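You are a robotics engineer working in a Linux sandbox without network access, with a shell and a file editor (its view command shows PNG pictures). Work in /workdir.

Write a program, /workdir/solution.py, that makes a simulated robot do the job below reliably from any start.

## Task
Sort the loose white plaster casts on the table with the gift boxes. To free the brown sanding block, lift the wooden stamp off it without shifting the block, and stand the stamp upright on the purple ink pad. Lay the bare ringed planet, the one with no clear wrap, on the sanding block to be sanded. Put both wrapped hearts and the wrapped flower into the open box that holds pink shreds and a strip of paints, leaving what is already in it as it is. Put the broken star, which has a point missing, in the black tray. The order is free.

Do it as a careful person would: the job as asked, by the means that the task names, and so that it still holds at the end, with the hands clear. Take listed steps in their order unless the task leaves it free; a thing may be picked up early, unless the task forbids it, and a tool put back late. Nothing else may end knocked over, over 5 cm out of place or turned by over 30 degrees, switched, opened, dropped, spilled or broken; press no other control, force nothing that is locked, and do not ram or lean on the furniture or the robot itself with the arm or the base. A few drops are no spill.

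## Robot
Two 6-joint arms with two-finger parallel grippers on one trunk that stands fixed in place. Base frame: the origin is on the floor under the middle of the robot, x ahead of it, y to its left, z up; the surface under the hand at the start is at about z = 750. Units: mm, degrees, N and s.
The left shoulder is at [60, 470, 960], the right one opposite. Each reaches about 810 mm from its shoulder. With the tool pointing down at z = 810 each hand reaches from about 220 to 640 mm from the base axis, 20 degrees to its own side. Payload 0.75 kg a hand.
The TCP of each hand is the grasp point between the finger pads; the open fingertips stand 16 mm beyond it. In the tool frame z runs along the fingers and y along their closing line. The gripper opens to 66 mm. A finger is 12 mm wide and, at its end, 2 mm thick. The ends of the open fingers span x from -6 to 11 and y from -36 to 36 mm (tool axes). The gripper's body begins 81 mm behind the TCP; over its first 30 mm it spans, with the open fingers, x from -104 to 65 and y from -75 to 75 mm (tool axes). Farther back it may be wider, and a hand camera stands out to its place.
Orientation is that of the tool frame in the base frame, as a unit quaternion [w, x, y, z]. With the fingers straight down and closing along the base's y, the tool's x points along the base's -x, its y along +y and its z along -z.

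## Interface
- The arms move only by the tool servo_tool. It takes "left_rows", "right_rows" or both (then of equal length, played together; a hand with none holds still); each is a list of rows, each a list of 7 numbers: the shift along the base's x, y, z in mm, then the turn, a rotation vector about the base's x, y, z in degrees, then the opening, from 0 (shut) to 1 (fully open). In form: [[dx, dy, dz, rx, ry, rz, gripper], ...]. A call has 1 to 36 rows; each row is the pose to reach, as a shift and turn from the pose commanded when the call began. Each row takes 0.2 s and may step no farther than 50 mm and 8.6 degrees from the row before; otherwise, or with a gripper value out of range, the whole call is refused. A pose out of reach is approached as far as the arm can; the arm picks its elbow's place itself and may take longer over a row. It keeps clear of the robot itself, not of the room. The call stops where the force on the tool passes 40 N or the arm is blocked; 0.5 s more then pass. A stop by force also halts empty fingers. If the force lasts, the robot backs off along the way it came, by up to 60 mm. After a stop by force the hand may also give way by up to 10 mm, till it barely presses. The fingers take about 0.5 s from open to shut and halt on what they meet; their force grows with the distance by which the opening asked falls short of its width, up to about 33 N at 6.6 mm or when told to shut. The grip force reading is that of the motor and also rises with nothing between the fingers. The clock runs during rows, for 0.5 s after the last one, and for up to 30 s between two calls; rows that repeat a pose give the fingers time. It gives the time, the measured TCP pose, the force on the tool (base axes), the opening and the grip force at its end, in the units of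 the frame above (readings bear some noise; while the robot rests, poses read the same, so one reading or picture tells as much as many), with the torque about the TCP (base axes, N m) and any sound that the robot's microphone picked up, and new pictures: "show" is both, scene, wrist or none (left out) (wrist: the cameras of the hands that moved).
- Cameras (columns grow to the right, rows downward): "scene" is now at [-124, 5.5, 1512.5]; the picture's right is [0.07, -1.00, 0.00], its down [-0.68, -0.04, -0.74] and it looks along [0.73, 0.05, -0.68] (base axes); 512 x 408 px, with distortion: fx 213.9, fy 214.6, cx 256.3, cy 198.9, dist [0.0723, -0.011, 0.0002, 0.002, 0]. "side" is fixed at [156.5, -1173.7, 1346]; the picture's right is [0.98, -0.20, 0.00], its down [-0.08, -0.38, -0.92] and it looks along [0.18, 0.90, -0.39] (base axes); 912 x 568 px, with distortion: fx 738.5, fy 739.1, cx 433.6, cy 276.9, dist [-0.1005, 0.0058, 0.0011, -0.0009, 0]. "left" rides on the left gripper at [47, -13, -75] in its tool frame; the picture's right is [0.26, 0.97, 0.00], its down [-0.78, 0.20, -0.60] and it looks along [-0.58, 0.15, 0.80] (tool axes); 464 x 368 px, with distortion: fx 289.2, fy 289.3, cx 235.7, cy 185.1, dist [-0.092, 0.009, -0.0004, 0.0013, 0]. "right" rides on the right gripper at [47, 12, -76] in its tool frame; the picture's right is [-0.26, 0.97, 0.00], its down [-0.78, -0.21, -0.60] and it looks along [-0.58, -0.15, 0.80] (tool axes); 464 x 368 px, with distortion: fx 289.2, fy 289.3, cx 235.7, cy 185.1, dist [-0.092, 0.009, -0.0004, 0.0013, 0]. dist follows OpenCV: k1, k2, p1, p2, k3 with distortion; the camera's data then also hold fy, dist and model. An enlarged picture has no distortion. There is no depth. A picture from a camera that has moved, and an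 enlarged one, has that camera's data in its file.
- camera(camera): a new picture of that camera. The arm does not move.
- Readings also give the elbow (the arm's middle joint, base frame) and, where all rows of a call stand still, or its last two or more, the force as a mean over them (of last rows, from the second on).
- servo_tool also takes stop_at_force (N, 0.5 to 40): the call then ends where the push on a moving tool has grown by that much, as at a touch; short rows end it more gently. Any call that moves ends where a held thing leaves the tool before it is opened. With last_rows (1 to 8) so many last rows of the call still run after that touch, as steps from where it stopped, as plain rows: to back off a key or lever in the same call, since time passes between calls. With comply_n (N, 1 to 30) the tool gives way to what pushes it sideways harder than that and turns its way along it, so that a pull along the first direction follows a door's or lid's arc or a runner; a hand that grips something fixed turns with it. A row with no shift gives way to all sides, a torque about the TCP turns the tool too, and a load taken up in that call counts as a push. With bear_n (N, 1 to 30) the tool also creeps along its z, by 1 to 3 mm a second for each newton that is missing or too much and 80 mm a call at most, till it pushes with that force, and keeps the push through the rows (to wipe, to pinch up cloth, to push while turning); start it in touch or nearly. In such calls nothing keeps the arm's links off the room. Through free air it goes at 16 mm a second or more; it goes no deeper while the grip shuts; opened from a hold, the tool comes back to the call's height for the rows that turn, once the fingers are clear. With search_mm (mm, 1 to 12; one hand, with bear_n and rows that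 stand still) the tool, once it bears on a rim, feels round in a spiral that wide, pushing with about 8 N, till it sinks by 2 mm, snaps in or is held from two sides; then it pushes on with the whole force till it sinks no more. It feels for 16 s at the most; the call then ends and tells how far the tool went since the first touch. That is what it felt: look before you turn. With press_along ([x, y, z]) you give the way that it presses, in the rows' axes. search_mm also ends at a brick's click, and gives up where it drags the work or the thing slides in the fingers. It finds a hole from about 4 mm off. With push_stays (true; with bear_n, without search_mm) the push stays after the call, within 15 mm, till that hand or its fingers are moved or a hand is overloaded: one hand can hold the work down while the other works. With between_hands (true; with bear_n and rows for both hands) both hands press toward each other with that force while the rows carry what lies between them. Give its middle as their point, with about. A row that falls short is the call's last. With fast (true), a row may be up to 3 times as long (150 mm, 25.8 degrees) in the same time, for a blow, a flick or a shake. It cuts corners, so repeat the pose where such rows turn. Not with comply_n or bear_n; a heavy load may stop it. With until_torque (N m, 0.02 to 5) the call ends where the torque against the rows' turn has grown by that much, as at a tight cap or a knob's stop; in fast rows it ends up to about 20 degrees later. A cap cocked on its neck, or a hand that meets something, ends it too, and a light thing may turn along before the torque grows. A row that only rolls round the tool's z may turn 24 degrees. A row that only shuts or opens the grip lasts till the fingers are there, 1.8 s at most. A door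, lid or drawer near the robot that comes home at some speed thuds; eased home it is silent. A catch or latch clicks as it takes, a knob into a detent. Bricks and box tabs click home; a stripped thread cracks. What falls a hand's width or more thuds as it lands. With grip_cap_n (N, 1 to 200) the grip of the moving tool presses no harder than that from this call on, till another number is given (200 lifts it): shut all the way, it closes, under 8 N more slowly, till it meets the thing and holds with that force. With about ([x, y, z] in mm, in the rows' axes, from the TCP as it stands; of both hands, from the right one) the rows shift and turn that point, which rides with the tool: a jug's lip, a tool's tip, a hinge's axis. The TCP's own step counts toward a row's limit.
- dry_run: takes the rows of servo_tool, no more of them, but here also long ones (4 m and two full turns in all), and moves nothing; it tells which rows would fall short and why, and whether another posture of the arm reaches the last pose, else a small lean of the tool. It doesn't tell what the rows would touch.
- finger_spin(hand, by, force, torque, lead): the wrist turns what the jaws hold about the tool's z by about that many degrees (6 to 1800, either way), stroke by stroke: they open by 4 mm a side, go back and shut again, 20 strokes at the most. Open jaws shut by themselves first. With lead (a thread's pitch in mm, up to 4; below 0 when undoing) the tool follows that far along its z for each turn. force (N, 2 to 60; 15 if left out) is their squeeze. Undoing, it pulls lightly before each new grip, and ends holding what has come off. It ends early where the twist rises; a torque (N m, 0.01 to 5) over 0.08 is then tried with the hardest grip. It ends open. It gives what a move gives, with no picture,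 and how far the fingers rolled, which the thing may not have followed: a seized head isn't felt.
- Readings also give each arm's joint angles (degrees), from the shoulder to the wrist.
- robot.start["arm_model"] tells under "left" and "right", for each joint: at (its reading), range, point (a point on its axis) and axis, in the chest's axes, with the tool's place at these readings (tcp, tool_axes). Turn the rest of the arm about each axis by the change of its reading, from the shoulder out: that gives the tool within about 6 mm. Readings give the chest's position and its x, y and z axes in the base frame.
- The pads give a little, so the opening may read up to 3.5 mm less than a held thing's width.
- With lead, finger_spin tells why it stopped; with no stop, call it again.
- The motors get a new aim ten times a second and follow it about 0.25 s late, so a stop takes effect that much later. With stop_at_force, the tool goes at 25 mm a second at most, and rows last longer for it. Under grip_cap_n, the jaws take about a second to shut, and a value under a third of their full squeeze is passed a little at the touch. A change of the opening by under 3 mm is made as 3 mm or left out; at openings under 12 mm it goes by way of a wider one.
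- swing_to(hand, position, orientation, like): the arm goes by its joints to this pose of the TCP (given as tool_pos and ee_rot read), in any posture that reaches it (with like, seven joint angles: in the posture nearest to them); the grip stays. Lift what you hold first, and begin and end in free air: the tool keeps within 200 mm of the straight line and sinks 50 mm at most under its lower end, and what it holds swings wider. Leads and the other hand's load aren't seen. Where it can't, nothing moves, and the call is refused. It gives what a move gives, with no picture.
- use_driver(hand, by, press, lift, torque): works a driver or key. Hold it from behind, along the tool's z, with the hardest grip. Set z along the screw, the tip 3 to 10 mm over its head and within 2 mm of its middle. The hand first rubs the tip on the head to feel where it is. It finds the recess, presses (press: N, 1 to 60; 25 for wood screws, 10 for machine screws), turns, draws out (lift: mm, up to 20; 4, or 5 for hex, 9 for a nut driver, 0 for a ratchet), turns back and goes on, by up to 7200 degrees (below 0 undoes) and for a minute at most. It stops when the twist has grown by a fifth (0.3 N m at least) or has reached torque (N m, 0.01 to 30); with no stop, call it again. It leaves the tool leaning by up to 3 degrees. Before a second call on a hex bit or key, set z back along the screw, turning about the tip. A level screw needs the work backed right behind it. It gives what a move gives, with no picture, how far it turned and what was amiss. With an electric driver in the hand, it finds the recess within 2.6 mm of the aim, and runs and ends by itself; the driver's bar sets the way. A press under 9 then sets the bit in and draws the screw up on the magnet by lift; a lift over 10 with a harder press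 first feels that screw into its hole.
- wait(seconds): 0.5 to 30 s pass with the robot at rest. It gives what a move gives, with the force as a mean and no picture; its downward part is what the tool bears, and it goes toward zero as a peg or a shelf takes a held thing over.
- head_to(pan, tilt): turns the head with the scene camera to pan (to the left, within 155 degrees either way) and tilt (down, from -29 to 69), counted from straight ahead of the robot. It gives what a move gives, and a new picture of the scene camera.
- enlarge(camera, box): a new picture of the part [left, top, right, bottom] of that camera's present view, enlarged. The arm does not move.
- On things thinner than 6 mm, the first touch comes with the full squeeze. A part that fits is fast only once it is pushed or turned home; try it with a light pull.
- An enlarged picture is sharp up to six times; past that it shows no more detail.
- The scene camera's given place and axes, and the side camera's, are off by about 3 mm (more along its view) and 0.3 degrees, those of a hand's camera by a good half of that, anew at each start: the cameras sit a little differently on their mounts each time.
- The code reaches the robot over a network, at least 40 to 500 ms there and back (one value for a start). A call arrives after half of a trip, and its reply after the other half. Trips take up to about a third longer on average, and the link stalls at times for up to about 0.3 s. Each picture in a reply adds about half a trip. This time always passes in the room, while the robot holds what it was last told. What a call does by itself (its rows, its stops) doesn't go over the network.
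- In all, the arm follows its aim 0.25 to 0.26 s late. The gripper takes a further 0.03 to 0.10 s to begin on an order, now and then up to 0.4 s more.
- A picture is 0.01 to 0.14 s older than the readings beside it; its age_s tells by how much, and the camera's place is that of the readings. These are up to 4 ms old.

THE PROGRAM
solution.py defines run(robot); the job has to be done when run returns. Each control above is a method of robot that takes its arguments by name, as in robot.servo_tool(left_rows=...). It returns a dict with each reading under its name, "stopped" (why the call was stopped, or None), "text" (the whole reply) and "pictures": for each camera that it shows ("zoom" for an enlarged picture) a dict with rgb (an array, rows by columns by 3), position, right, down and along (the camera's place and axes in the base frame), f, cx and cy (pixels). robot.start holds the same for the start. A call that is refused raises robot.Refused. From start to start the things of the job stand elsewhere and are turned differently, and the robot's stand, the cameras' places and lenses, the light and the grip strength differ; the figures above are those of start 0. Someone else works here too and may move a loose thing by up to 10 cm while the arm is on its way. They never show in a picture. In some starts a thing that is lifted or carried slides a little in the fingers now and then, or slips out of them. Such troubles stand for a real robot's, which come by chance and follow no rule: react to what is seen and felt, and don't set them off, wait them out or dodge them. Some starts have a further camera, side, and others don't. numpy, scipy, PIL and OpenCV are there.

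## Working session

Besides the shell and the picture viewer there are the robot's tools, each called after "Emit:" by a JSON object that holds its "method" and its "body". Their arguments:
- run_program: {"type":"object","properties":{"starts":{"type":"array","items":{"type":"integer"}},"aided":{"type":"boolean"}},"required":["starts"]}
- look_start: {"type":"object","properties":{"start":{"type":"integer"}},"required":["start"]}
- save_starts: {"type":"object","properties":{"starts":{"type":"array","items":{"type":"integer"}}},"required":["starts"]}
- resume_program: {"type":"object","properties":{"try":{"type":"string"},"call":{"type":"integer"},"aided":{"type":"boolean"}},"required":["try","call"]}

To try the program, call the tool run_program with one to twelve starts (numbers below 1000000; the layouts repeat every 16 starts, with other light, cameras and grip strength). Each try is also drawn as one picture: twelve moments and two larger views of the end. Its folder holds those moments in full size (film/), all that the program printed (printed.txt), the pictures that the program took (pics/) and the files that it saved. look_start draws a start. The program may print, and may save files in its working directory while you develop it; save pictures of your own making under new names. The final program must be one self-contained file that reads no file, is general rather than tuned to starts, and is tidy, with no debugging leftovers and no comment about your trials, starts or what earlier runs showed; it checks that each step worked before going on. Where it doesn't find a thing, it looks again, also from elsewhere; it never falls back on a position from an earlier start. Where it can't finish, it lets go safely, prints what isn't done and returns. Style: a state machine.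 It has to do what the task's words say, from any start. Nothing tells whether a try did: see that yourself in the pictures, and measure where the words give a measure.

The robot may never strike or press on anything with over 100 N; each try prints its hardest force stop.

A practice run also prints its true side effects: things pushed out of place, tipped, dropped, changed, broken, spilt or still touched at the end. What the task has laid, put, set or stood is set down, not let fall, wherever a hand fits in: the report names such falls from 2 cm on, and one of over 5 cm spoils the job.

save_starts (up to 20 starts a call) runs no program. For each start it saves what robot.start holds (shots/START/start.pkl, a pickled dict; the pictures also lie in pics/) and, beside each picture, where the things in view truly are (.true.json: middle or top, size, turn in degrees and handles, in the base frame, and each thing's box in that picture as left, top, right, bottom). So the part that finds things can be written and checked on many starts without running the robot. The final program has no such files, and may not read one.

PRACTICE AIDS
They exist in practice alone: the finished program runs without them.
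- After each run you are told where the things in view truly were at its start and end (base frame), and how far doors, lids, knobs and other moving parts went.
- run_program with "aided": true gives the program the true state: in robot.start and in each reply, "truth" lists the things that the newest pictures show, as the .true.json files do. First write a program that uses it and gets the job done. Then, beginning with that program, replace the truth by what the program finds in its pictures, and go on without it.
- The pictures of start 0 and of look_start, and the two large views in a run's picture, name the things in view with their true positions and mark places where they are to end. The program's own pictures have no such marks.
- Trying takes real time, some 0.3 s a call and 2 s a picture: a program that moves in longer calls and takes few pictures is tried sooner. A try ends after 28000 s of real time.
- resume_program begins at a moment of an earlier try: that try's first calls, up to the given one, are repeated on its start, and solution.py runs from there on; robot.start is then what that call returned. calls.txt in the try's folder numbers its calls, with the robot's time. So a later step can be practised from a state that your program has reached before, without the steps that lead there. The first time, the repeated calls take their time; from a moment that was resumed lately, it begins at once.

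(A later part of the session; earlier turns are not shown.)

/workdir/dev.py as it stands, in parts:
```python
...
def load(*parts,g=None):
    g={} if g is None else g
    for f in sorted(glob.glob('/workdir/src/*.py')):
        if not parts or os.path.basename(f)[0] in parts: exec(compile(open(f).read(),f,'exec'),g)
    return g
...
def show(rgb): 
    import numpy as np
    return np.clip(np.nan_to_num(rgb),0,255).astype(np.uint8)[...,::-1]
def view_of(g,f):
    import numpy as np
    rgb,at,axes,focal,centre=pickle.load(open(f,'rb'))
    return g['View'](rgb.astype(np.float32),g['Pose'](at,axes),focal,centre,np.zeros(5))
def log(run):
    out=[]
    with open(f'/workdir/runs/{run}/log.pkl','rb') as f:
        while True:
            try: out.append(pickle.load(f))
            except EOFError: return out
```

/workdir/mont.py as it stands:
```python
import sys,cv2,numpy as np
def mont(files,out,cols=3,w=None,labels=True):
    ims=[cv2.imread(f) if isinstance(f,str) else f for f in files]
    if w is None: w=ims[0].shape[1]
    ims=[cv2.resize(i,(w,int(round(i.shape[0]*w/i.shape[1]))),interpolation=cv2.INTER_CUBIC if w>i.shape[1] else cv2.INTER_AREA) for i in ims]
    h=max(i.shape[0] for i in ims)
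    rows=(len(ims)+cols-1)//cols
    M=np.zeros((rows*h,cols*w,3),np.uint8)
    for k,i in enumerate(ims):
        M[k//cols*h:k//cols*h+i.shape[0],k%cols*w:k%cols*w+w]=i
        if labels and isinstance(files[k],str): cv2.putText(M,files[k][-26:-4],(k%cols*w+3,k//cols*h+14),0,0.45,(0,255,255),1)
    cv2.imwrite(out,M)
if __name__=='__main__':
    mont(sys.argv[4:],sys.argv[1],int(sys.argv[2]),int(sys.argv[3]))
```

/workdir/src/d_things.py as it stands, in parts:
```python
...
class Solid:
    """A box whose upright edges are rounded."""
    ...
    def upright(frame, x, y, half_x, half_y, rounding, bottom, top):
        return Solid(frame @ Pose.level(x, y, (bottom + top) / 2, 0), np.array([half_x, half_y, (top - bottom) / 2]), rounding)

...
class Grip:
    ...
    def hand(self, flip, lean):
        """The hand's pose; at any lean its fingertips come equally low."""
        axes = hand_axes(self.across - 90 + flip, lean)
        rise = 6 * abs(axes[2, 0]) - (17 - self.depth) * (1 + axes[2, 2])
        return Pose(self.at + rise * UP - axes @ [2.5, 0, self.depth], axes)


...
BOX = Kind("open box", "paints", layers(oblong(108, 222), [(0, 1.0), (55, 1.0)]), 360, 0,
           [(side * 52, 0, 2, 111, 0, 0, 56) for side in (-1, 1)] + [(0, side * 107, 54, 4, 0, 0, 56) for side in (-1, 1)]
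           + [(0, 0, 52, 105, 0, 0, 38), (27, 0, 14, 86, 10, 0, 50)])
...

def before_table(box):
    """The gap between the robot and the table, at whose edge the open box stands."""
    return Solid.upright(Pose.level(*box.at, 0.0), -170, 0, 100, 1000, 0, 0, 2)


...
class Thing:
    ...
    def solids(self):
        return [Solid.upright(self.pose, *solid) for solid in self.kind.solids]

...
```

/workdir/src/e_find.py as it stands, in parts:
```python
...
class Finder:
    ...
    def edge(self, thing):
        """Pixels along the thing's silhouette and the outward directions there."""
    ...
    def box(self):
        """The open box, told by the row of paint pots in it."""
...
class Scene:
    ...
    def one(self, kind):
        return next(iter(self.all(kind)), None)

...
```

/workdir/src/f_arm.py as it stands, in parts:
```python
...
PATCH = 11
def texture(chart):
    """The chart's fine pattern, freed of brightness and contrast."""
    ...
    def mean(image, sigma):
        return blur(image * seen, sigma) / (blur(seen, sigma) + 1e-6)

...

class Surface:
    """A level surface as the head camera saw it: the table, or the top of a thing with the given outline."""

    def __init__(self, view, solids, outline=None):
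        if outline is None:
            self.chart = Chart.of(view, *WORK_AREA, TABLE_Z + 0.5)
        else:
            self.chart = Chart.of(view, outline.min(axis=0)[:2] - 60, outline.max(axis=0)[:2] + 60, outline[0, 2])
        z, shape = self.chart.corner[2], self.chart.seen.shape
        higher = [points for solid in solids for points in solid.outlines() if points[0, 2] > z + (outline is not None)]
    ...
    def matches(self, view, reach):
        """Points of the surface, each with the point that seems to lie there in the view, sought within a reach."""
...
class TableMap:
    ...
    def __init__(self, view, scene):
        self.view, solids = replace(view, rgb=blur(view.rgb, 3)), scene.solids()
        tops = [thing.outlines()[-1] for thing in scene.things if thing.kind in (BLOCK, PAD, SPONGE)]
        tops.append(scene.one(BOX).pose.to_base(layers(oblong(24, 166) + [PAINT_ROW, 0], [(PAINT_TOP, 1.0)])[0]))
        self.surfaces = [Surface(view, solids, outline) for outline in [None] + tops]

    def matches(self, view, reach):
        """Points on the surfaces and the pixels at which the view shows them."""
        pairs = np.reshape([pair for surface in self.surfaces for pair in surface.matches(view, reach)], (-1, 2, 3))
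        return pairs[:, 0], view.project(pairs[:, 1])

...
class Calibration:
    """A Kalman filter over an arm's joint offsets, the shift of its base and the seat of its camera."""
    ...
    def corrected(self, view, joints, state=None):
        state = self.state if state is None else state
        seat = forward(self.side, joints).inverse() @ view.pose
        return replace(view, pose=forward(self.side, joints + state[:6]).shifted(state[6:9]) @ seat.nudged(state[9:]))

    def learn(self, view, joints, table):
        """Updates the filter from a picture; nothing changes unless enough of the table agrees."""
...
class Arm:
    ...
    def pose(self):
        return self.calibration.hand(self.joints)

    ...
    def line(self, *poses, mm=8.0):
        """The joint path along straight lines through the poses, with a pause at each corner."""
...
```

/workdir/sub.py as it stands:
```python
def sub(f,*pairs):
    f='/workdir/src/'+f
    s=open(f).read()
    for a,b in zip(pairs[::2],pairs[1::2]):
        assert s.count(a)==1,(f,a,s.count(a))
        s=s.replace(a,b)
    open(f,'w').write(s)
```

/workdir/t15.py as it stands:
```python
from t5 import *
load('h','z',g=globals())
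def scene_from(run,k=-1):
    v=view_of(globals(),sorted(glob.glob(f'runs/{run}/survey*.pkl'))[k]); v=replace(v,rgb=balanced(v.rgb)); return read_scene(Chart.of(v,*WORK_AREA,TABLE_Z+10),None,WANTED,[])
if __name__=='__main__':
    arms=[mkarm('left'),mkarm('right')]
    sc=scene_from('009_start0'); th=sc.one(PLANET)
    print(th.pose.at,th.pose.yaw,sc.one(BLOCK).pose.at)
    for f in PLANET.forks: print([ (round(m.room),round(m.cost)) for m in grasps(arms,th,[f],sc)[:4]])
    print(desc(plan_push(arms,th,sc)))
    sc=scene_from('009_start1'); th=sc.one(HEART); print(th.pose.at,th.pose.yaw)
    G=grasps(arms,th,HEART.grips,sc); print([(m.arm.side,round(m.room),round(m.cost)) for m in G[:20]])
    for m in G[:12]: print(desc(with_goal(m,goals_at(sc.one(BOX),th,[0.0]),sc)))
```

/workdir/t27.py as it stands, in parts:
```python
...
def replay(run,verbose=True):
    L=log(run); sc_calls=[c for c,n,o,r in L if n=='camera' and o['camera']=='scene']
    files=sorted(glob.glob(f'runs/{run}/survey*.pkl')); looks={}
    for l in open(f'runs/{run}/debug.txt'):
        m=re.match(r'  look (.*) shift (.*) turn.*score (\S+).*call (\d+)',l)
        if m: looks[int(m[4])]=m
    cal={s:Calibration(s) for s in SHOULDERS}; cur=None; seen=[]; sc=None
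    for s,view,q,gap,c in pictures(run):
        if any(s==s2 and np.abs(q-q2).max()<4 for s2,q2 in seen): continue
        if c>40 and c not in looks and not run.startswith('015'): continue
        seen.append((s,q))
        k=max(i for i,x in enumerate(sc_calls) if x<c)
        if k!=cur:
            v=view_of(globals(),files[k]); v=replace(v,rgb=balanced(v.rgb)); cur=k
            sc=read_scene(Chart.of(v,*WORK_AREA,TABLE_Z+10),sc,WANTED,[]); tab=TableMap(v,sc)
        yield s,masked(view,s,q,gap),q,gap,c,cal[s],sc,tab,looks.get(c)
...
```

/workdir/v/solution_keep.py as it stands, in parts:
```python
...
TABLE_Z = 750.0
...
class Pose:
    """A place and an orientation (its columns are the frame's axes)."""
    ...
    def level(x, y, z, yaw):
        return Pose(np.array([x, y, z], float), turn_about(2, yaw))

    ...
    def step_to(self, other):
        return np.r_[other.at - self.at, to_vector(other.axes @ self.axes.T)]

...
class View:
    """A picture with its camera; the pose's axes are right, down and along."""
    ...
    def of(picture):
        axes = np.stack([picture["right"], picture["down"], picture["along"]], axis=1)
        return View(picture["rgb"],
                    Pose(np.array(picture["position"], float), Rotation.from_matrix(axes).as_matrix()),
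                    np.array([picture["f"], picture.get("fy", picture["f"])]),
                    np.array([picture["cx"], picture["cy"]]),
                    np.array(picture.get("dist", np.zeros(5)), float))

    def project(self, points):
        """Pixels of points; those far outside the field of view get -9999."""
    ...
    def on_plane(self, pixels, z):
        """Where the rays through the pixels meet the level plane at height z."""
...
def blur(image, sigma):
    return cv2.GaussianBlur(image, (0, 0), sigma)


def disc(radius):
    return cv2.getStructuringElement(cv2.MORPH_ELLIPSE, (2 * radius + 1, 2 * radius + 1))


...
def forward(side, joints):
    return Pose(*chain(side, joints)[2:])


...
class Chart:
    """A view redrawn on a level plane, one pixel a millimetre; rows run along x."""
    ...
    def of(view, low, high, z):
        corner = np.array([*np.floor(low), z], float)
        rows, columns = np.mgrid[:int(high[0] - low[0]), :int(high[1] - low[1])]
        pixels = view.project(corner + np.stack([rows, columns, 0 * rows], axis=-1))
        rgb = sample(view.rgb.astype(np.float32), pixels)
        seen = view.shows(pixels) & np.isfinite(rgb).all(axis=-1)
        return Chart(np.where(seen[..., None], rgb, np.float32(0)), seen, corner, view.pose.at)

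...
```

```bash
cd /workdir; A=runs/016_start11; B=runs/016_start8; python3 mont.py v/m.png 4 380 $A/d14_look.jpg $A/pics/122_right.png $A/d23_look.jpg $A/pics/161_right.png $B/d02_look.jpg $B/pics/039_right.png $B/d06_look.jpg $B/pics/054_right.png; ls $A/film; ls $B/pics | grep -v json | grep -v zoom | tr '\n' ' '
```

```text
00_0s.png
01_19s.png
02_63s.png
03_97s.png
04_122s.png
05_156s.png
06_212s.png
07_237s.png
08_289s.png
09_342s.png
10_451s.png
11_480s.png
000_left.png 000_right.png 000_scene.png 000_side.png 004_scene.png 005_scene.png 018_left.png 020_left.png 023_left.png 025_left.png 028_left.png 032_right.png 034_right.png 037_right.png 039_right.png 042_right.png 048_right.png 052_scene.png 061_right.png 068_right.png 081_right.png 086_scene.png 094_right.png 100_right.png 108_right.png 113_scene.png 121_right.png 124_scene.png 132_right.png 142_right.png 150_right.png 155_scene.png 162_right.png 177_scene.png 184_right.png 205_right.png 215_right.png 219_scene.png 226_left.png 237_left.png 246_left.png 250_scene.png 257_left.png 267_left.png 273_left.png 279_scene.png [ WARN:0@0.009] global loadsave.cpp:275 findDecoder imread_('runs/016_start11/pics/122_right.png'): can't open/read file: check file path/integrity
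[ WARN:0@0.023] global loadsave.cpp:275 findDecoder imread_('runs/016_start8/pics/054_right.png'): can't open/read file: check file path/integrity
Traceback (most recent call last):
  File "/workdir/mont.py", line 14, in <module>
    mont(sys.argv[4:],sys.argv[1],int(sys.argv[2]),int(sys.argv[3]))
    ~~~~^^^^^^^^^^^^^^^^^^^^^^^^^^^^^^^^^^^^^^^^^^^^^^^^^^^^^^^^^^^^
  File "/workdir/mont.py", line 5, in mont
    ims=[cv2.resize(i,(w,int(round(i.shape[0]*w/i.shape[1]))),interpolation=cv2.INTER_CUBIC if w>i.shape[1] else cv2.INTER_AREA) for i in ims]
                                   ^^^^^^^
AttributeError: 'NoneType' object has no attribute 'shape'
```

```bash
cd /workdir; cat t25.py; cat > pf.py <<'EOF'
from dev import *
def picfile(run,call):
    """file of the wrist picture taken in this call"""
    L=log(run); cams=[(c,o['camera']) for c,n,o,r in L if n=='camera' and o['camera']!='scene']
    fs=[f for f in sorted(glob.glob(f'runs/{run}/pics/*.png')) if f.endswith(('left.png','right.png')) and '/000_' not in f]
    return dict(zip([c for c,_ in cams],fs))[call]
if __name__=='__main__':
    print(*[picfile(sys.argv[1],int(c)) for c in sys.argv[2:]])
EOF
A=runs/016_start11; B=runs/016_start8; python3 mont.py v/m.png 4 380 $A/d14_look.jpg $(python3 pf.py 016_start11 122) $A/d23_look.jpg $(python3 pf.py 016_start11 161) $B/d02_look.jpg $(python3 pf.py 016_start8 39) $B/d06_look.jpg $(python3 pf.py 016_start8 54)
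```

```text
from t15 import *
import warnings; warnings.filterwarnings('ignore')
from scipy.optimize import least_squares
def pic(f):
    d=json.load(open(f[:-3]+'json')); d['rgb']=cv2.imread(f)[...,::-1].copy(); return View.of(d)
def pictures(run):
    """(side, view, joints, gap) of every wrist picture"""
    L=log(run); out=[]; last={}
    files={s:sorted(glob.glob(f'runs/{run}/pics/*_{s}.png'))[1:] for s in ('left','right')}
    for c,n,o,r in L:
        if n=='servo_tool': last=r
        if n=='camera' and o['camera'] in files and files[o['camera']]:
            s=o['camera']; a=mkarm(s); a.read(last); out.append((s,pic(files[s].pop(0)),a.joints,a.gap,c))
    return out
def masked(view,side,joints,gap):
    rgb=np.float32(view.rgb)
    for finger in finger_points(gap):
        px=view.project(forward(side,joints).to_base(finger)); cv2.fillConvexPoly(rgb,cv2.convexHull(np.int32(px[px[:,0]>-9999])),(np.nan,)*3)
    return replace(view,rgb=rgb)
if __name__=='__main__':
  D={}
  for run in sys.argv[1:]:
    v=view_of(globals(),sorted(glob.glob(f'runs/{run}/survey*.pkl'))[0]); v=replace(v,rgb=balanced(v.rgb))
    sc=read_scene(Chart.of(v,*WORK_AREA,TABLE_Z+10),None,WANTED,[]); tab=TableMap(v,sc)
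    cal={s:Calibration(s) for s in SHOULDERS}; seen=[]
    for s,view,q,gap,c in pictures(run):
        if any(s==s2 and np.abs(q-q2).max()<4 for s2,q2 in seen): continue
        seen.append((s,q)); view=masked(view,s,q,gap)
        ok=cal[s].learn(view,q,tab); g=cal[s].corrected(view,q)
        if not ok: continue
        P,X=tab.matches(g,3); k=np.linalg.norm(g.project(P)-X,axis=1)<2.5
        D.setdefault((run,s),[]).append((c,q,P[k],X[k],view.pose.at,view.pose.axes,view.focal,view.centre,view.dist))
  pickle.dump(D,open('v/pics_%s.pkl'%sys.argv[1],'wb'))
```

View /workdir/v/m.png

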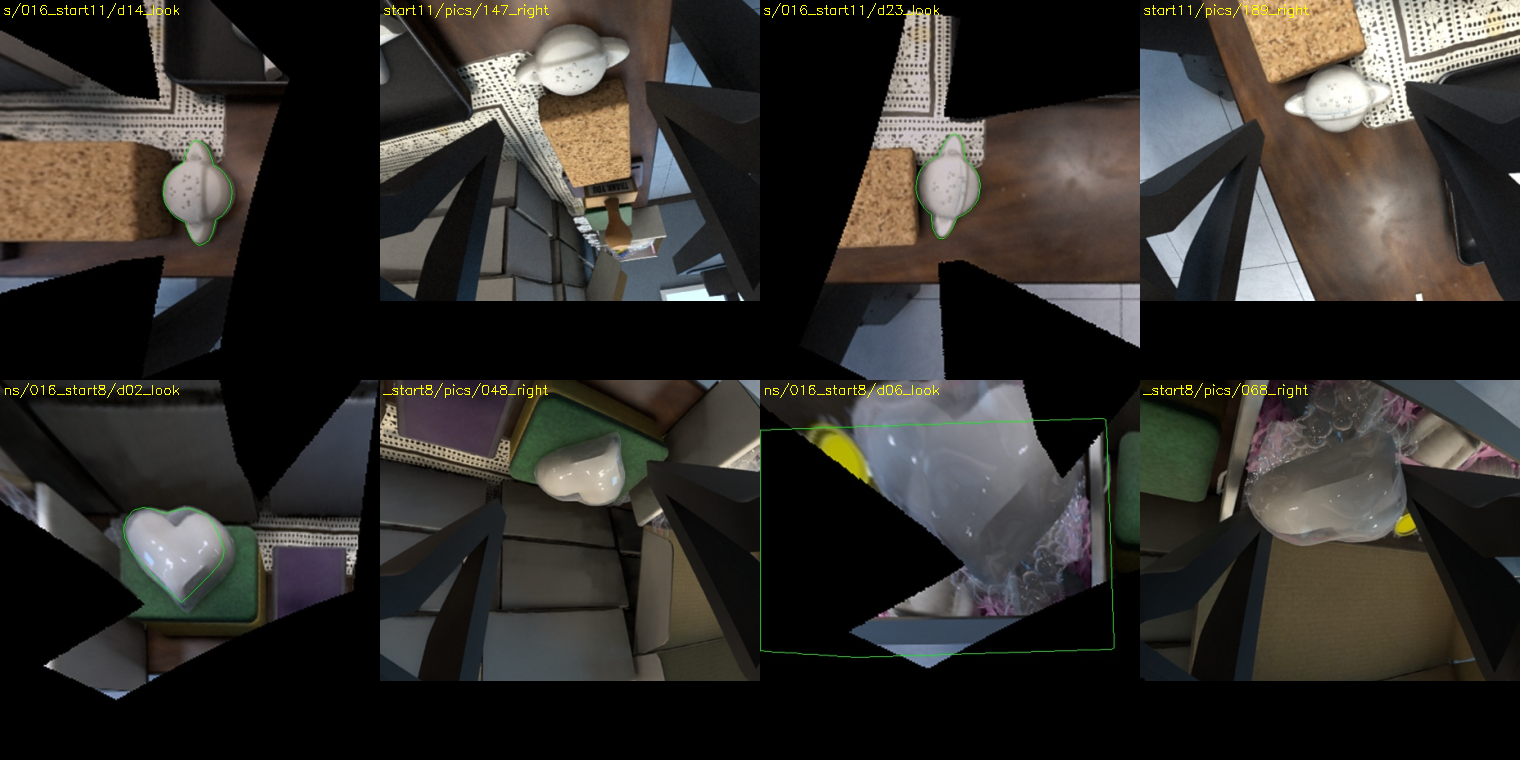

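```bash
cd /workdir; cat > t30.py <<'EOF'
from t27 import *
ims=[]
run=sys.argv[1]; want=[int(a) for a in sys.argv[2:]]
for s,view,q,gap,c,cal,sc,tab,m in replay(run):
    if c>max(want): break
    before=cal.hand(q); g=cal.corrected(view,q)
    if c in want:
        P,X=tab.matches(g,18); X0=g.project(P)
        im=cv2.resize(show(view.rgb),None,fx=1.6,fy=1.6)
        for p,x,x0 in zip(P,X,X0):
            col=(0,255,0) if p[2]<755 else (0,0,255)
            cv2.line(im,tuple(np.int32(x0*1.6)),tuple(np.int32(x*1.6)),col,1); cv2.circle(im,tuple(np.int32(x*1.6)),2,col,-1)
        ims.append(im)
    ok=cal.learn(view,q,tab)
    print(c,s,ok,getattr(cal,'last',None),before.step_to(cal.hand(q)),cal.state)
cv2.imwrite('v/m.png',np.hstack(ims))
EOF
python3 t30.py 016_start8 32 34
```

```text
16 left True (248, np.int64(207)) [ 3.6 10.2  5.4  3.9 -1.3 -5.7] [-0.9 -0.4 -0.4  4.7  0.5  3.3  0.2  0.8  0.3 -0.   0.1 -0.1 -0.  -0.   0. ]
18 left True (245, np.int64(221)) [-2.1 -2.3 -2.8  0.6  0.   0. ] [-1.3 -0.5  0.1  5.4  0.1  2.4  0.3 -1.1 -0.4 -0.2 -0.   0.1  0.   0.   0. ]
20 left True (187, np.int64(175)) [-1.4 -1.  -0.5  0.  -0.3  0.2] [-1.5 -0.5  0.2  5.6 -0.3  1.9 -1.4 -1.4 -0.7 -0.2  0.5  0.2  0.  -0.   0. ]
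22 left True (39, np.int64(26)) [-0.6 -0.4  2.3 -0.1  0.7 -0.3] [-1.7 -0.3 -0.6  5.1  0.8  2.2 -0.2  0.9 -0.8  0.3  0.7  0.2  0.  -0.  -0. ]
24 left False (39, np.int64(26)) [0. 0. 0. 0. 0. 0.] [-1.7 -0.3 -0.6  5.1  0.8  2.2 -0.2  0.9 -0.8  0.3  0.7  0.2  0.  -0.  -0. ]
27 right True (641, np.int64(627)) [-1.2  3.9  2.1  2.2  1.3 -1.1] [-0.6  0.1 -0.4  2.5  1.2 -0.3  1.6 -0.5  0.3 -0.1 -0.  -0.1 -0.   0.  -0. ]
29 right True (381, np.int64(372)) [-0.1 -1.  -0.8 -0.   0.2 -0.2] [-0.6  0.1 -0.2  2.5  1.2 -0.1  2.8 -1.3  0.3  0.5  0.3 -0.2 -0.   0.  -0. ]
31 right True (263, np.int64(257)) [ 0.6  0.2  0.2 -0.1  0.   0.2] [-0.5  0.1 -0.2  2.4  1.2 -0.2  3.4 -0.9  0.8  0.8  0.3 -0.4 -0.  -0.  -0. ]
33 right True (125, np.int64(73)) [ 1.  -1.1  1.8 -0.1 -0.1 -0.7] [-0.4 -0.5  0.4  2.2  1.2  0.6  6.1 -0.7  0.3  0.9  0.2 -0.3 -0.1  0.1  0. ]Traceback (most recent call last):
  File "/workdir/t30.py", line 16, in <module>
    cv2.imwrite('v/m.png',np.hstack(ims))
                          ~~~~~~~~~^^^^^
    return _nx.concatenate(arrs, 1, dtype=dtype, casting=casting)
           ~~~~~~~~~~~~~~~^^^^^^^^^^^^^^^^^^^^^^^^^^^^^^^^^^^^^^^
ValueError: need at least one array to concatenate
```

```bash
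cd /workdir; python3 t30.py 016_start8 33 35 | tail -2
```

```text
33 right True (125, np.int64(73)) [ 1.  -1.1  1.8 -0.1 -0.1 -0.7] [-0.4 -0.5  0.4  2.2  1.2  0.6  6.1 -0.7  0.3  0.9  0.2 -0.3 -0.1  0.1  0. ]
35 right True (81, np.int64(47)) [ 1.5  0.4  6.1  0.6 -0.  -0.3] [-0.4 -1.3  0.7  2.5  1.1  0.8  9.  -0.6  0.4  1.3 -0.   0.3 -0.   0.   0. ]
```

View /workdir/v/m.png

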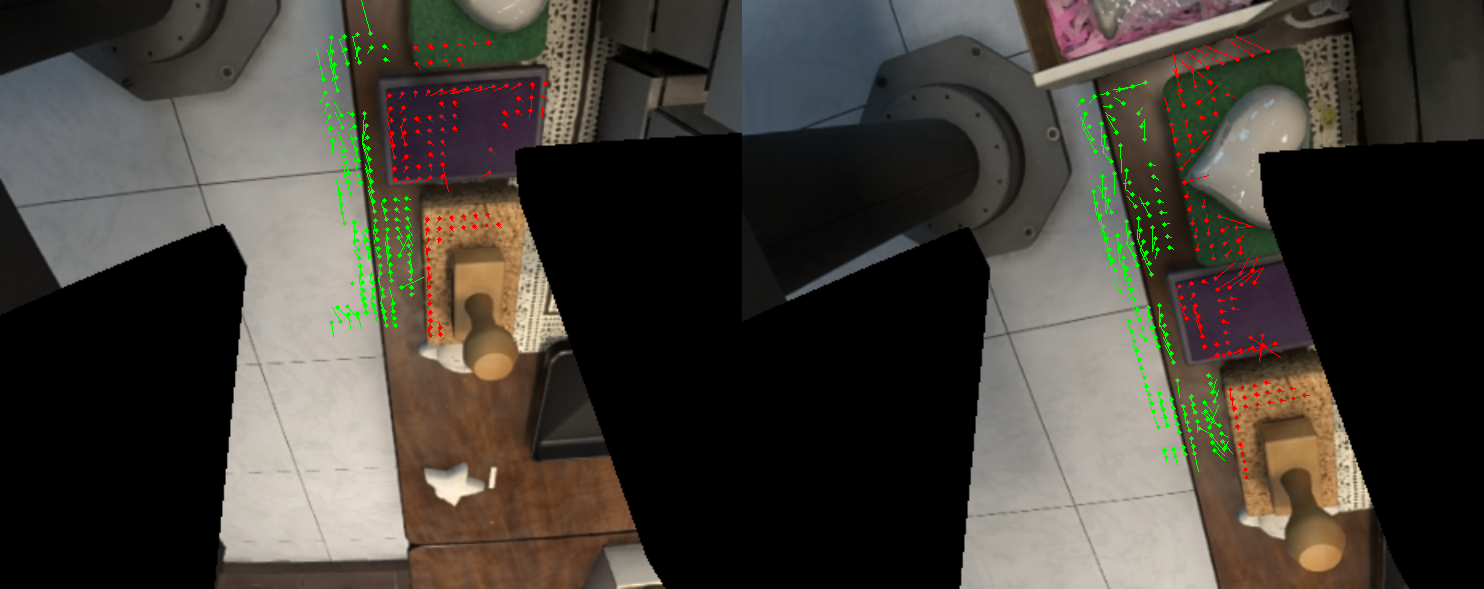

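```bash
cd /workdir; cat > t31.py <<'EOF'
from t27 import *
def matches2(self, view, reach):
    corner, size = self.chart.corner, np.array(self.bare.shape)
    first = np.clip(view.pose.at[:2] - 260 - corner[:2], 0, size - 100).astype(int)
    last = np.minimum(first + 520, size)
    chart = Chart.of(view, corner[:2] + first, corner[:2] + last, corner[2])
    window = np.s_[first[0]:last[0], first[1]:last[1]]
    mine, known, wide = texture(chart), self.texture[window], PATCH + reach
    usable = cv2.erode(np.uint8(chart.seen), disc(PATCH + 3)) & self.bare[window]
    for i, j in np.argwhere(usable[wide:-wide:7, wide:-wide:7]) * 7 + wide:
        scores = cv2.matchTemplate(known[i - wide:i + wide + 1, j - wide:j + wide + 1], mine[i - PATCH:i + PATCH + 1, j - PATCH:j + PATCH + 1], cv2.TM_CCOEFF_NORMED)
        a, b = np.unravel_index(scores.argmax(), scores.shape)
        if scores[a, b] > 0.45 and 0 < min(a, b) and max(a, b) < 2 * reach:
            before, after = scores[[a - 1, a], [b, b - 1]], scores[[a + 1, a], [b, b + 1]]
            peak = np.array([a, b]) - reach + 0.5 * (before - after) / (before + after - 2 * scores[a, b] - 1e-6)
            n=scores[a-1:a+2,b-1:b+2]; xy=(n[0,0]+n[2,2]-n[0,2]-n[2,0])/4
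            H=-np.array([[n[0,1]+n[2,1]-2*n[1,1],xy],[xy,n[1,0]+n[1,2]-2*n[1,1]]]); e=np.linalg.eigvalsh(H)
            P=chart.corner + [i + peak[0], j + peak[1], 0]
            yield np.r_[P, view.project(chart.corner + [i, j, 0]), scores[a,b], e]
D={}
for run in sys.argv[1:]:
    for s,view,q,gap,c,cal,sc,tab,m in replay(run):
        cal.learn(view,q,tab); g=cal.corrected(view,q)
        M=np.array([np.r_[x,k] for k,S in enumerate(tab.surfaces) for x in matches2(S,g,9)]).reshape(-1,9)
        D.setdefault((run,s),[]).append(dict(c=c,q=q,M=M,cam=(view.pose.at,view.pose.axes,view.focal,view.centre,view.dist),state=cal.state.copy(),box=sc.one(BOX).pose.at))
    pickle.dump({k:v for k,v in D.items() if k[0]==run},open('v/M_%s.pkl'%run,'wb'))
EOF
(python3 t31.py 016_start8 016_start10 015_start5 > /dev/null & python3 t31.py 016_start11 015_start7 010_start4 010_start6; wait); ls v/M_*
```

```text
v/M_010_start4.pkl
v/M_010_start6.pkl
v/M_015_start5.pkl
v/M_015_start7.pkl
v/M_016_start10.pkl
v/M_016_start11.pkl
v/M_016_start8.pkl
```

```bash
cd /workdir; cat > t32.py <<'EOF'
from t25 import *
D={}
for f in sorted(glob.glob('v/M_*.pkl')): D.update(pickle.load(open(f,'rb')))
def vw(p):
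    at,axes,focal,centre,dist=p['cam']; return View(None,Pose(at,axes),focal,centre,dist)
rows=[]; REF={}
for (run,s),ps in D.items():
    cal=Calibration(s)
    def good(M): return (M[:,6]>0.08)&(M[:,5]>0.6)
    def res(x):
        out=[x/Calibration.START*1.0]
        for p in ps:
            M=p['M'][good(p['M'])]
            if len(M): out.append(((cal.corrected(vw(p),p['q'],x).project(M[:,:3])-M[:,3:5])/np.sqrt(max(len(M)/15,1))).ravel())
        return np.concatenate(out)
    x=least_squares(res,ps[-1]['state'],loss='soft_l1',f_scale=0.7).x; REF[run,s]=x
    print(run,s,x[:9],[round(float(np.linalg.norm(forward(s,p['q']+x[:6]).at+x[6:9]-forward(s,p['q']+p['state'][:6]).at-p['state'][6:9])),1) for p in ps])
    for p in ps:
        M=p['M']
        if len(M):
            g=cal.corrected(vw(p),p['q'],x); r=np.array([g.on_plane(m[3:5],m[2])-m[:3] for m in M])
            rows.append(np.c_[np.linalg.norm(r,axis=1),M[:,5:9],M[:,0]-p['box'][0]])
R=np.concatenate(rows); pickle.dump(REF,open('v/REF.pkl','wb'))
for lo,hi in zip([-1,0.01,0.02,0.03,0.04,0.06,0.08,0.12,0.2],[0.01,0.02,0.03,0.04,0.06,0.08,0.12,0.2,9]):
    o='%.2f-%.2f'%(lo,hi)
    for a,b in ((0.45,0.6),(0.6,0.75),(0.75,1)):
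        k=(R[:,2]>lo)&(R[:,2]<=hi)&(R[:,1]>a)&(R[:,1]<=b)
        o+=' | n %5d med %.1f bad %.2f'%(k.sum(),np.median(R[k,0]),(R[k,0]>3).mean())
    print(o)
for S in range(5):
    k=(R[:,4]==S)&(R[:,1]>0.6); k2=k&(R[:,2]>0.05)
    print(S,k.sum(),np.median(R[k,0]),(R[k,0]>3).mean(),k2.sum(),np.median(R[k2,0]),(R[k2,0]>3).mean())
for lo in range(-100,100,15):
    k=(R[:,4]==0)&(R[:,1]>0.6)&(R[:,5]>lo)&(R[:,5]<=lo+15); k2=k&(R[:,2]>0.05)
    print(lo,k.sum(),'%.1f %.2f'%(np.median(R[k,0]),(R[k,0]>3).mean()),k2.sum(),'%.1f %.2f'%(np.median(R[k2,0]),(R[k2,0]>3).mean()))
EOF
python3 t32.py
```

```text
010_start4 left [  0.4  -0.   -0.1  -1.3  -0.9  -0.6 -11.1   2.4   0.2] [6.1, 3.5, 2.8, 2.5, 7.1, 1.6, 5.6, 1.7, 5.1]
010_start4 right [ 0.7  0.4 -0.8 -1.9  1.1  3.5 -6.4 -1.2 -3.2] [2.1, 1.0, 2.0, 6.9, 5.0, 6.3, 4.2, 4.6, 2.4, 1.6, 1.8, 1.2, 1.2]
010_start6 left [-0.3 -0.2  0.8 -2.3 -4.1 -0.2 -5.   0.6  2.4] [4.8, 3.4, 1.1, 4.3]
010_start6 right [-0.3  0.6 -0.6 -1.7 -0.1 -3.4 -6.5  0.5 -4.6] [1.9, 1.8, 2.6, 3.5, 4.7, 5.0]
015_start5 left [ 0.3  0.1  0.6 -1.8 -0.7  2.4  0.5  4.2  1.3] [2.7, 1.2, 0.5, 0.5, 0.7, 0.8, 0.4, 0.7, 0.6, 1.3, 1.5, 1.7]
015_start5 right [ 0.1  0.6  0.  -0.1 -1.3 -0.8 -5.9  8.8 -1.8] [2.8, 1.6, 1.8, 2.5, 3.2, 4.8, 3.0, 2.4, 1.7, 1.8, 1.4, 3.7, 4.7, 6.1, 8.7]
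015_start7 left [-1.1  0.5 -0.5  3.6  0.5 -1.5 -5.8 -5.2 -0.5] [8.0, 4.8, 2.6, 2.3, 2.2, 2.6, 2.4, 2.3, 1.9, 2.5, 2.7, 3.1]
015_start7 right [ 2.1  0.3 -0.8 -5.7  0.9 -3.1 -1.8  0.1 -2.8] [2.0, 1.6, 1.8, 1.9, 1.2, 1.7, 1.6, 2.2, 1.3, 1.1, 1.5, 2.7, 3.0, 4.2, 4.9]
016_start10 left [-0.   0.3 -0.6 -1.1  1.1  1.2 -5.2 10.8  1.8] [4.4, 1.4, 0.6, 1.8, 1.9, 0.9, 3.8, 1.2, 1.9]
016_start10 right [ 0.3 -0.5  0.4 -1.4  0.5  0.7 -8.3  6.6 -3.9] [1.2, 1.1, 1.0, 6.1, 9.1, 1.8, 2.8, 1.6, 2.1, 1.8, 2.0, 1.1, 0.3, 1.5]
016_start11 left [-0.8  0.3 -0.2  2.5  0.4 -0.7  1.2 -5.3 -1.4] [4.5, 1.8, 1.7, 1.0, 3.9, 0.6, 3.7, 0.2, 3.2]
016_start11 right [-0.3  0.2 -0.3  1.2  0.2  0.3 -0.1 -3.7  0.5] [2.5, 0.8, 0.6, 1.8, 4.7, 4.5, 5.7, 3.0, 3.7, 0.8, 1.2, 2.2, 1.3, 1.4, 1.4]
016_start8 left [-1.6  0.3 -0.   5.6 -0.7  1.8 -2.1 -0.4  0.5] [7.8, 3.8, 3.7, 6.9, 7.2, 4.2, 5.1, 5.1, 6.4]
016_start8 right [-0.5 -0.3  0.6  2.7  1.1 -0.3  8.4 -1.3 -0.5] [3.1, 2.4, 2.2, 3.3, 9.1, 9.1, 10.7, 6.7, 7.8, 4.4, 3.8, 5.0, 3.5, 2.2, 3.0]
-1.00-0.01 | n  1493 med 6.5 bad 0.89 | n  1891 med 5.6 bad 0.79 | n  4979 med 3.6 bad 0.56
0.01-0.02 | n  1721 med 6.2 bad 0.80 | n  1682 med 4.2 bad 0.62 | n  3881 med 1.3 bad 0.23
0.02-0.03 | n  1313 med 5.9 bad 0.74 | n  1296 med 2.6 bad 0.45 | n  4378 med 0.9 bad 0.09
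0.03-0.04 | n   841 med 5.3 bad 0.69 | n   978 med 1.9 bad 0.35 | n  4406 med 0.7 bad 0.05
0.04-0.06 | n   801 med 4.3 bad 0.59 | n  1172 med 1.4 bad 0.23 | n  6385 med 0.6 bad 0.03
0.06-0.08 | n   288 med 2.6 bad 0.47 | n   541 med 1.2 bad 0.15 | n  3521 med 0.6 bad 0.02
0.08-0.12 | n   182 med 1.7 bad 0.34 | n   281 med 0.9 bad 0.11 | n  3576 med 0.4 bad 0.01
0.12-0.20 | n    57 med 1.3 bad 0.19 | n   119 med 0.9 bad 0.08 | n  2023 med 0.3 bad 0.01
0.20-9.00 | n     4 med 0.4 bad 0.00 | n    15 med 1.5 bad 0.20 | n   715 med 0.4 bad 0.00
0 39278 0.9106795655821954 0.19321248536076174 13006 0.49537346221991074 0.02345071505459019
1 1195 1.7518693249333883 0.2535564853556485 602 0.941106569668511 0.061461794019933555
2 743 2.242253871311306 0.3405114401076716 285 1.159608653341567 0.15087719298245614
3 527 2.667609914896143 0.4648956356736243 65 2.226521488760317 0.35384615384615387
4 96 3.8466722611244917 0.625 24 3.162417636397178 0.5833333333333334
-100 45 7.1 0.84 0 nan nan
-85 43 6.5 0.84 0 nan nan
-70 130 6.5 0.88 2 3.7 0.50
-55 924 5.6 0.89 89 5.4 0.82
-40 2003 5.5 0.90 20 4.7 0.65
-25 1915 3.8 0.58 153 0.8 0.05
-10 2393 1.4 0.29 462 0.8 0.02
5 1993 1.1 0.22 371 0.6 0.03
20 2331 0.9 0.14 536 0.5 0.03
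35 2538 0.7 0.07 839 0.5 0.01
50 3024 0.6 0.05 675 0.6 0.00
65 3634 0.4 0.01 1977 0.3 0.00
80 3671 0.4 0.04 2523 0.3 0.00
95 1557 0.5 0.03 820 0.4 0.01
```

```bash
cd /workdir; python3 - <<'EOF'
from sub import sub
sub('f_arm.py','''class Surface:
''','''def sharp_peak(scores):
    """Where the scores peak, to a fraction of a step; None if the peak is low, at the border or a ridge."""
    a, b = np.unravel_index(scores.argmax(), scores.shape)
    if scores[a, b] < 0.6 or min(a, b) == 0 or max(a, b) == len(scores) - 1:
        return None
    near = scores[a - 1:a + 2, b - 1:b + 2]
    twist = (near[0, 0] + near[2, 2] - near[0, 2] - near[2, 0]) / 4
    bend = np.array([[np.diff(near[:, 1], 2)[0], twist], [twist, np.diff(near[1], 2)[0]]])
    if np.linalg.eigvalsh(bend).max() > -0.015 / scores[a, b] ** 2:
        return None
    return [a, b] - np.linalg.solve(bend, [near[2, 1] - near[0, 1], near[1, 2] - near[1, 0]]) / 2


class Surface:
''','''            a, b = np.unravel_index(scores.argmax(), scores.shape)
            if scores[a, b] > 0.6 and 0 < min(a, b) and max(a, b) < 2 * reach:
                before, after = scores[[a - 1, a], [b, b - 1]], scores[[a + 1, a], [b, b + 1]]
                peak = np.array([a, b]) - reach + 0.5 * (before - after) / (before + after - 2 * scores[a, b] - 1e-6)
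                yield chart.corner + [i + peak[0], j + peak[1], 0], chart.corner + [i, j, 0]
''','''            peak = sharp_peak(scores)
            if peak is not None:
                yield chart.corner + [*(peak - reach + [i, j]), 0], chart.corner + [i, j, 0]
''','''replace(view, rgb=blur(view.rgb, 3)), scene.solids()
''','''replace(view, rgb=blur(view.rgb, 3)), scene.solids() + [before_table(scene.one(BOX).pose, 26)]
''')
sub('d_things.py','''def before_table(box):
    """The gap between the robot and the table, at whose edge the open box stands."""
    return Solid.upright(Pose.level(*box.at, 0.0), -170, 0, 100, 1000, 0, 0, 2)''','''def before_table(box, mm=70.0):
    """What lies that far or farther before the middle of the open box, which stands at the table's edge."""
    return Solid.upright(Pose.level(*box.at, 0.0), -mm - 120, 0, 120, 1000, 0, 0, 2)''')
EOF
sed -i 's/def good(M): return (M\[:,6\]>0.08)&(M\[:,5\]>0.6)/def good(M): return (M[:,6]>0.03)\&(M[:,5]>0.7)/' t32.py
(python3 t31.py 016_start8 016_start10 015_start5 > /dev/null & python3 t31.py 016_start11 015_start7 010_start4 010_start6; wait); python3 t32.py | head -30
```

```text
010_start4 left [  0.4   0.3  -0.2  -1.3  -0.9  -0.6 -10.5   2.9   2.7] [4.7, 1.9, 1.1, 2.0, 7.3, 1.0, 6.1, 1.4, 6.4]
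010_start4 right [ 0.7  0.4 -0.6 -1.9  0.9  3.5 -6.1 -1.2 -1. ] [1.5, 0.7, 1.3, 7.3, 3.3, 4.5, 2.1, 2.9, 0.9, 0.8, 1.1, 1.0, 0.6]
010_start6 left [-0.3 -0.3  0.8 -2.3 -4.1 -0.2 -5.3  0.7  2.5] [3.4, 2.4, 0.7, 1.5]
010_start6 right [-0.4  0.9 -0.7 -1.7 -0.2 -3.5 -6.2  0.9 -2.9] [0.9, 1.8, 2.3, 4.8, 6.6, 6.9]
015_start5 left [ 0.4  0.2  0.5 -1.8 -0.7  2.4  0.3  3.9  1.9] [1.6, 1.2, 0.8, 0.8, 1.0, 0.6, 0.8, 0.9, 0.9, 1.2, 1.5, 1.7]
015_start5 right [ 0.1  0.4 -0.1 -0.1 -1.2 -0.7 -6.2  8.8 -3.5] [3.2, 2.6, 2.6, 2.6, 3.4, 5.1, 3.0, 2.3, 1.6, 1.8, 1.5, 4.6, 5.1, 5.4, 7.4]
015_start7 left [-1.1  0.3 -0.2  3.7  0.4 -1.4 -5.5 -5.8  0.2] [7.5, 4.2, 2.3, 1.5, 1.3, 2.1, 2.1, 1.9, 1.3, 1.4, 1.7, 2.3]
015_start7 right [ 2.1  0.2 -0.8 -5.7  0.8 -3.2 -1.6  0.1 -2.3] [2.0, 1.8, 1.4, 2.0, 1.4, 1.7, 1.6, 2.8, 1.5, 1.3, 1.5, 4.6, 1.9, 2.6, 3.6]
016_start10 left [ 0.2  0.3 -0.7 -1.   1.2  1.4 -5.7  9.2  1.2] [2.9, 0.6, 0.7, 1.2, 1.5, 1.2, 3.8, 0.9, 2.6]
016_start10 right [ 0.3 -0.   0.3 -1.3  0.5  0.6 -8.2  7.4 -0.2] [2.3, 2.0, 1.6, 1.7, 1.9, 0.6, 1.2, 0.5, 0.3, 0.9, 1.5, 0.4, 1.2, 1.1]
016_start11 left [-0.8  0.3 -0.2  2.5  0.4 -0.6  1.  -5.3 -1.1] [2.6, 1.7, 1.2, 1.5, 1.6, 0.7, 0.9, 0.3, 0.9]
016_start11 right [-0.3  0.2 -0.4  1.2  0.2  0.2 -0.2 -3.8  0.3] [2.7, 0.9, 0.6, 2.0, 1.7, 1.7, 2.7, 0.8, 0.9, 0.7, 0.5, 2.8, 1.2, 1.1, 1.1]
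016_start8 left [-1.6  0.3 -0.   5.7 -1.   1.8 -4.1 -0.5  1.2] [2.0, 1.3, 1.9, 2.2, 2.3, 2.6, 3.6, 3.6, 5.5]
016_start8 right [-0.5 -0.4  0.7  2.7  1.  -0.3  8.5 -1.4  0.3] [2.8, 1.8, 1.6, 2.6, 1.7, 3.0, 3.3, 2.4, 2.7, 2.0, 1.8, 3.4, 2.4, 1.4, 1.4]
-1.00-0.01 | n   673 med 6.2 bad 0.83 | n   969 med 5.0 bad 0.71 | n  3009 med 1.7 bad 0.33
0.01-0.02 | n  1054 med 5.9 bad 0.74 | n  1309 med 3.5 bad 0.56 | n  3642 med 1.1 bad 0.18
0.02-0.03 | n   888 med 5.2 bad 0.66 | n  1177 med 2.0 bad 0.37 | n  4286 med 0.8 bad 0.07
0.03-0.04 | n   594 med 4.3 bad 0.57 | n   914 med 1.5 bad 0.26 | n  4320 med 0.7 bad 0.03
0.04-0.06 | n   583 med 3.1 bad 0.50 | n  1073 med 1.2 bad 0.17 | n  6365 med 0.6 bad 0.02
0.06-0.08 | n   258 med 1.6 bad 0.30 | n   507 med 1.0 bad 0.12 | n  3462 med 0.5 bad 0.01
0.08-0.12 | n   140 med 1.4 bad 0.28 | n   269 med 0.8 bad 0.05 | n  3587 med 0.5 bad 0.01
0.12-0.20 | n    52 med 1.2 bad 0.08 | n   113 med 1.0 bad 0.03 | n  2021 med 0.4 bad 0.01
0.20-9.00 | n     3 med 0.6 bad 0.00 | n    20 med 0.7 bad 0.00 | n   711 med 0.5 bad 0.00
0 35246 0.7309181773468594 0.10781365261306247 12903 0.49867633190240745 0.013640238704177323
1 1204 1.7864925899864477 0.26744186046511625 585 0.9840105047931214 0.05641025641025641
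2 726 2.3919762989976414 0.37052341597796146 284 1.2583588358633842 0.176056338028169
3 510 2.571252534075911 0.45294117647058824 55 1.9883171851960342 0.2727272727272727
4 68 3.9575451921227787 0.6764705882352942 18 3.608705192941275 0.7222222222222222
-100 0 nan nan 0 nan nan
-85 0 nan nan 0 nan nan
```

```bash
cd /workdir; cat > t33.py <<'EOF'
from t25 import *
D={}
for f in sorted(glob.glob('v/M_*.pkl')): D.update(pickle.load(open(f,'rb')))
REF=pickle.load(open('v/REF.pkl','rb'))
def vw(p):
    at,axes,focal,centre,dist=p['cam']; return View(None,Pose(at,axes),focal,centre,dist)
eye=np.array([-135,0,1496.])
for (run,s),ps in D.items():
    cal=Calibration(s); x=REF[run,s]
    for p in ps:
        M=p['M']; M=M[(M[:,6]>0.015/M[:,5]**2)&(M[:,5]>0.6)]
        g=cal.corrected(vw(p),p['q'],x); o=''
        if not (M[:,8]>0).sum()>8: continue
        for S in range(5):
            m=M[M[:,8]==S]
            if len(m)>4:
                r=np.array([g.on_plane(k[3:5],k[2])-k[:3] for k in m])[:,:2]; med=np.median(r,axis=0)
                o+=' %s n%d %s mad%.1f'%('tbpsx'[S],len(m),med,np.median(np.linalg.norm(r-med,axis=1)))
        print(run[1:3]+run[9:],s[0],p['c'],(g.pose.at-p['box']).round(),re.sub(' +',' ',o) if 0 else o)
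EOF
python3 t33.py | sed 's/  */ /g'
```

```text
104 r 31 [ -55. -253. 156.] t n10 [-0.1 5.6] mad5.9 s n10 [-1.6 -0.4] mad1.2
104 r 46 [ -19. -402. 231.] t n55 [-0. -0.3] mad0.4 b n17 [ 1.2 -2.1] mad1.3 p n10 [-0.6 -1.2] mad2.1
104 r 82 [ 51. -416. 177.] t n160 [-0. 0.4] mad0.4 b n19 [ 0.9 -1.2] mad0.8
106 l 49 [ 26. -169. 209.] b n40 [ 0.6 -0.1] mad0.9 s n12 [-1. 0.2] mad0.8
106 r 23 [ -32. -510. 266.] t n951 [-0.3 -0.3] mad0.9 b n10 [ 2.1 -1. ] mad1.1
106 r 31 [ -8. -293. 232.] t n237 [-0.1 0.3] mad0.4 b n18 [3.1 1.3] mad0.3
106 r 36 [ -21. -271. 179.] t n9 [0.2 1. ] mad0.2 b n8 [-0.7 -1.1] mad0.6
106 r 38 [ -14. -272. 146.] t n6 [-0. 1.4] mad0.1 b n8 [-1.1 -0.4] mad0.3
155 r 67 [ 23. -255. 277.] t n14 [-1.4 0.1] mad0.2 b n22 [ 1.1 -0.3] mad0.8
155 r 69 [ 4. -150. 276.] t n6 [-1.2 0.9] mad0.3 b n14 [0.3 1.1] mad0.3 p n45 [-0.7 1. ] mad1.2 s n8 [-1.5 1.8] mad1.0
155 r 71 [ 17. -134. 261.] b n18 [0.5 0.9] mad0.3 p n32 [-0.3 0.6] mad1.9 s n7 [-1.6 1.3] mad0.9
157 r 67 [ -2. -257. 275.] t n6 [-1.3 0.2] mad0.9 b n23 [ 1.5 -0.4] mad0.7
157 r 69 [ -18. -153. 275.] b n23 [ 0.3 -0.1] mad0.3 p n48 [-0.3 0.1] mad0.5 s n11 [-1.1 0.7] mad0.7
157 r 71 [ -8. -135. 267.] b n18 [ 1.3 -0.1] mad0.8 p n32 [-0.2 -0.4] mad0.4 s n14 [-0.9 1. ] mad1.5
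1610 l 24 [-35. 109. 275.] b n11 [0.8 0.4] mad1.3
1610 r 33 [ -9. -169. 277.] t n16 [-0.3 -0.5] mad0.1 b n18 [0.9 1.4] mad0.8 p n18 [2.7 1. ] mad2.4 s n9 [-0.6 0.3] mad1.1
1610 r 35 [ -2. -130. 257.] b n20 [0.8 1.6] mad0.4 p n16 [-0. 0.3] mad0.7 s n9 [-0.5 0.3] mad3.3
1610 r 39 [ -57. -244. 143.] t n21 [-0.6 -0.3] mad0.4 p n14 [-1.6 -0.9] mad1.1 s n10 [-1.3 -0.7] mad1.0
1610 r 66 [ -9. -286. 229.] t n167 [ 0.3 -0.7] mad0.4 b n14 [2.1 0.5] mad0.7
1610 r 71 [ -19. -282. 175.] t n13 [-0.4 -0.3] mad0.1 b n7 [0.1 0.2] mad0.1
1610 r 123 [ 50. -416. 171.] t n140 [0.1 0.3] mad0.5 b n15 [ 1.2 -0.8] mad1.1
1611 l 24 [-35. 108. 274.] b n11 [-0.2 0.1] mad0.7
1611 r 33 [ -12. -171. 280.] t n15 [-1. -0.3] mad1.0 b n20 [-0. 0.1] mad0.4 p n38 [-0.4 0.2] mad0.5 s n7 [-1.1 -0.2] mad0.5
1611 r 35 [ -1. -135. 265.] b n19 [-0. 0.1] mad0.5 p n22 [-0.8 0. ] mad0.5 s n9 [-0.8 0.6] mad1.7
1611 r 40 [ 35. -195. 201.] p n18 [1.3 0.6] mad1.7 s n13 [-1.3 0.2] mad0.7
1611 r 67 [ -9. -298. 234.] t n195 [-0.1 0.4] mad0.5 b n16 [2.3 0.2] mad0.6
1611 r 72 [ -21. -279. 180.] t n7 [-0.2 0.3] mad0.1 b n12 [-1. -2.3] mad0.7
1611 r 122 [ 25. -521. 138.] t n32 [-0.2 2.1] mad0.5 b n105 [ 0.4 -1.1] mad0.6
1611 r 161 [ 59. -405. 174.] t n187 [-0.4 0. ] mad0.4 b n20 [ 1.8 -0.7] mad1.2
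1611 r 191 [ 60. -321. 149.] t n12 [-0.4 -0.1] mad0.2 b n12 [ 0.6 -0.4] mad0.3
168 l 24 [-29. 106. 273.] b n11 [ 0.3 -1.1] mad0.5
168 r 33 [ -8. -171. 277.] t n10 [-1. 0.] mad0.2 b n19 [0.7 0.6] mad0.7 p n23 [-0.1 0.4] mad0.9 s n7 [-0.3 -0. ] mad0.6
168 r 35 [ 0. -133. 264.] b n14 [1. 0.6] mad0.7 p n12 [-0.2 0.4] mad1.1 s n11 [0.2 0.9] mad3.8
168 r 39 [ -58. -250. 142.] t n9 [ 0.5 -0.5] mad0.2 p n21 [-0.2 -0.7] mad0.6 s n9 [0.5 0.4] mad0.5
168 r 76 [ -11. -403. 226.] t n72 [-0.7 0.2] mad0.2 b n13 [ 1.8 -1.7] mad0.9 p n6 [ 1.3 -0.4] mad1.9
168 r 99 [ 50. -684. 159.] t n243 [-0.1 -0. ] mad0.4 b n60 [ 0.7 -0.1] mad0.8
168 r 109 [ 46. -730. 160.] t n282 [0.2 0.1] mad0.4 b n9 [ 1.2 -0.8] mad0.6
168 r 118 [ 194. -529. 131.] t n6 [-0.9 2. ] mad0.2 b n55 [0.1 0.3] mad0.6
168 r 137 [ 56. -412. 173.] t n142 [-0.4 -0.4] mad0.6 b n17 [ 1.4 -1.3] mad1.3
```

```bash
cd /workdir; cat > endv.py <<'EOF'
from dev import *
load(g=globals())
ims=[]
for run in sys.argv[1:]:
    fs=sorted(glob.glob(f'runs/{run}/survey*.pkl'))
    v=view_of(globals(),fs[-1])
    l=[l for l in open(f'runs/{run}/debug.txt') if l.startswith('scene:')][0].split()
    c=np.array([float(l[2]),float(l[3])])
    ch=Chart.of(v,c+[-60,-640],c+[230,140],TABLE_Z+30)
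    im=cv2.resize(show(ch.rgb)[::-1,::-1],None,fx=1.0,fy=1.0,interpolation=cv2.INTER_CUBIC); cv2.putText(im,run,(2,12),0,0.5,(0,255,0)); ims.append(im)
if len(ims)%2: ims.append(ims[0]*0)
cv2.imwrite('v/end.png',np.vstack([np.hstack(ims[i:i+2]) for i in range(0,len(ims),2)]))
EOF
python3 endv.py 016_start8 016_start10 016_start11 015_start7; python3 -c "
import cv2; im=cv2.imread('runs/016_start11/film.png'); print(im.shape); h=im.shape[0]; cv2.imwrite('v/m.png',im[h*11//20:])"
```

```text
(1000, 1280, 3)
```

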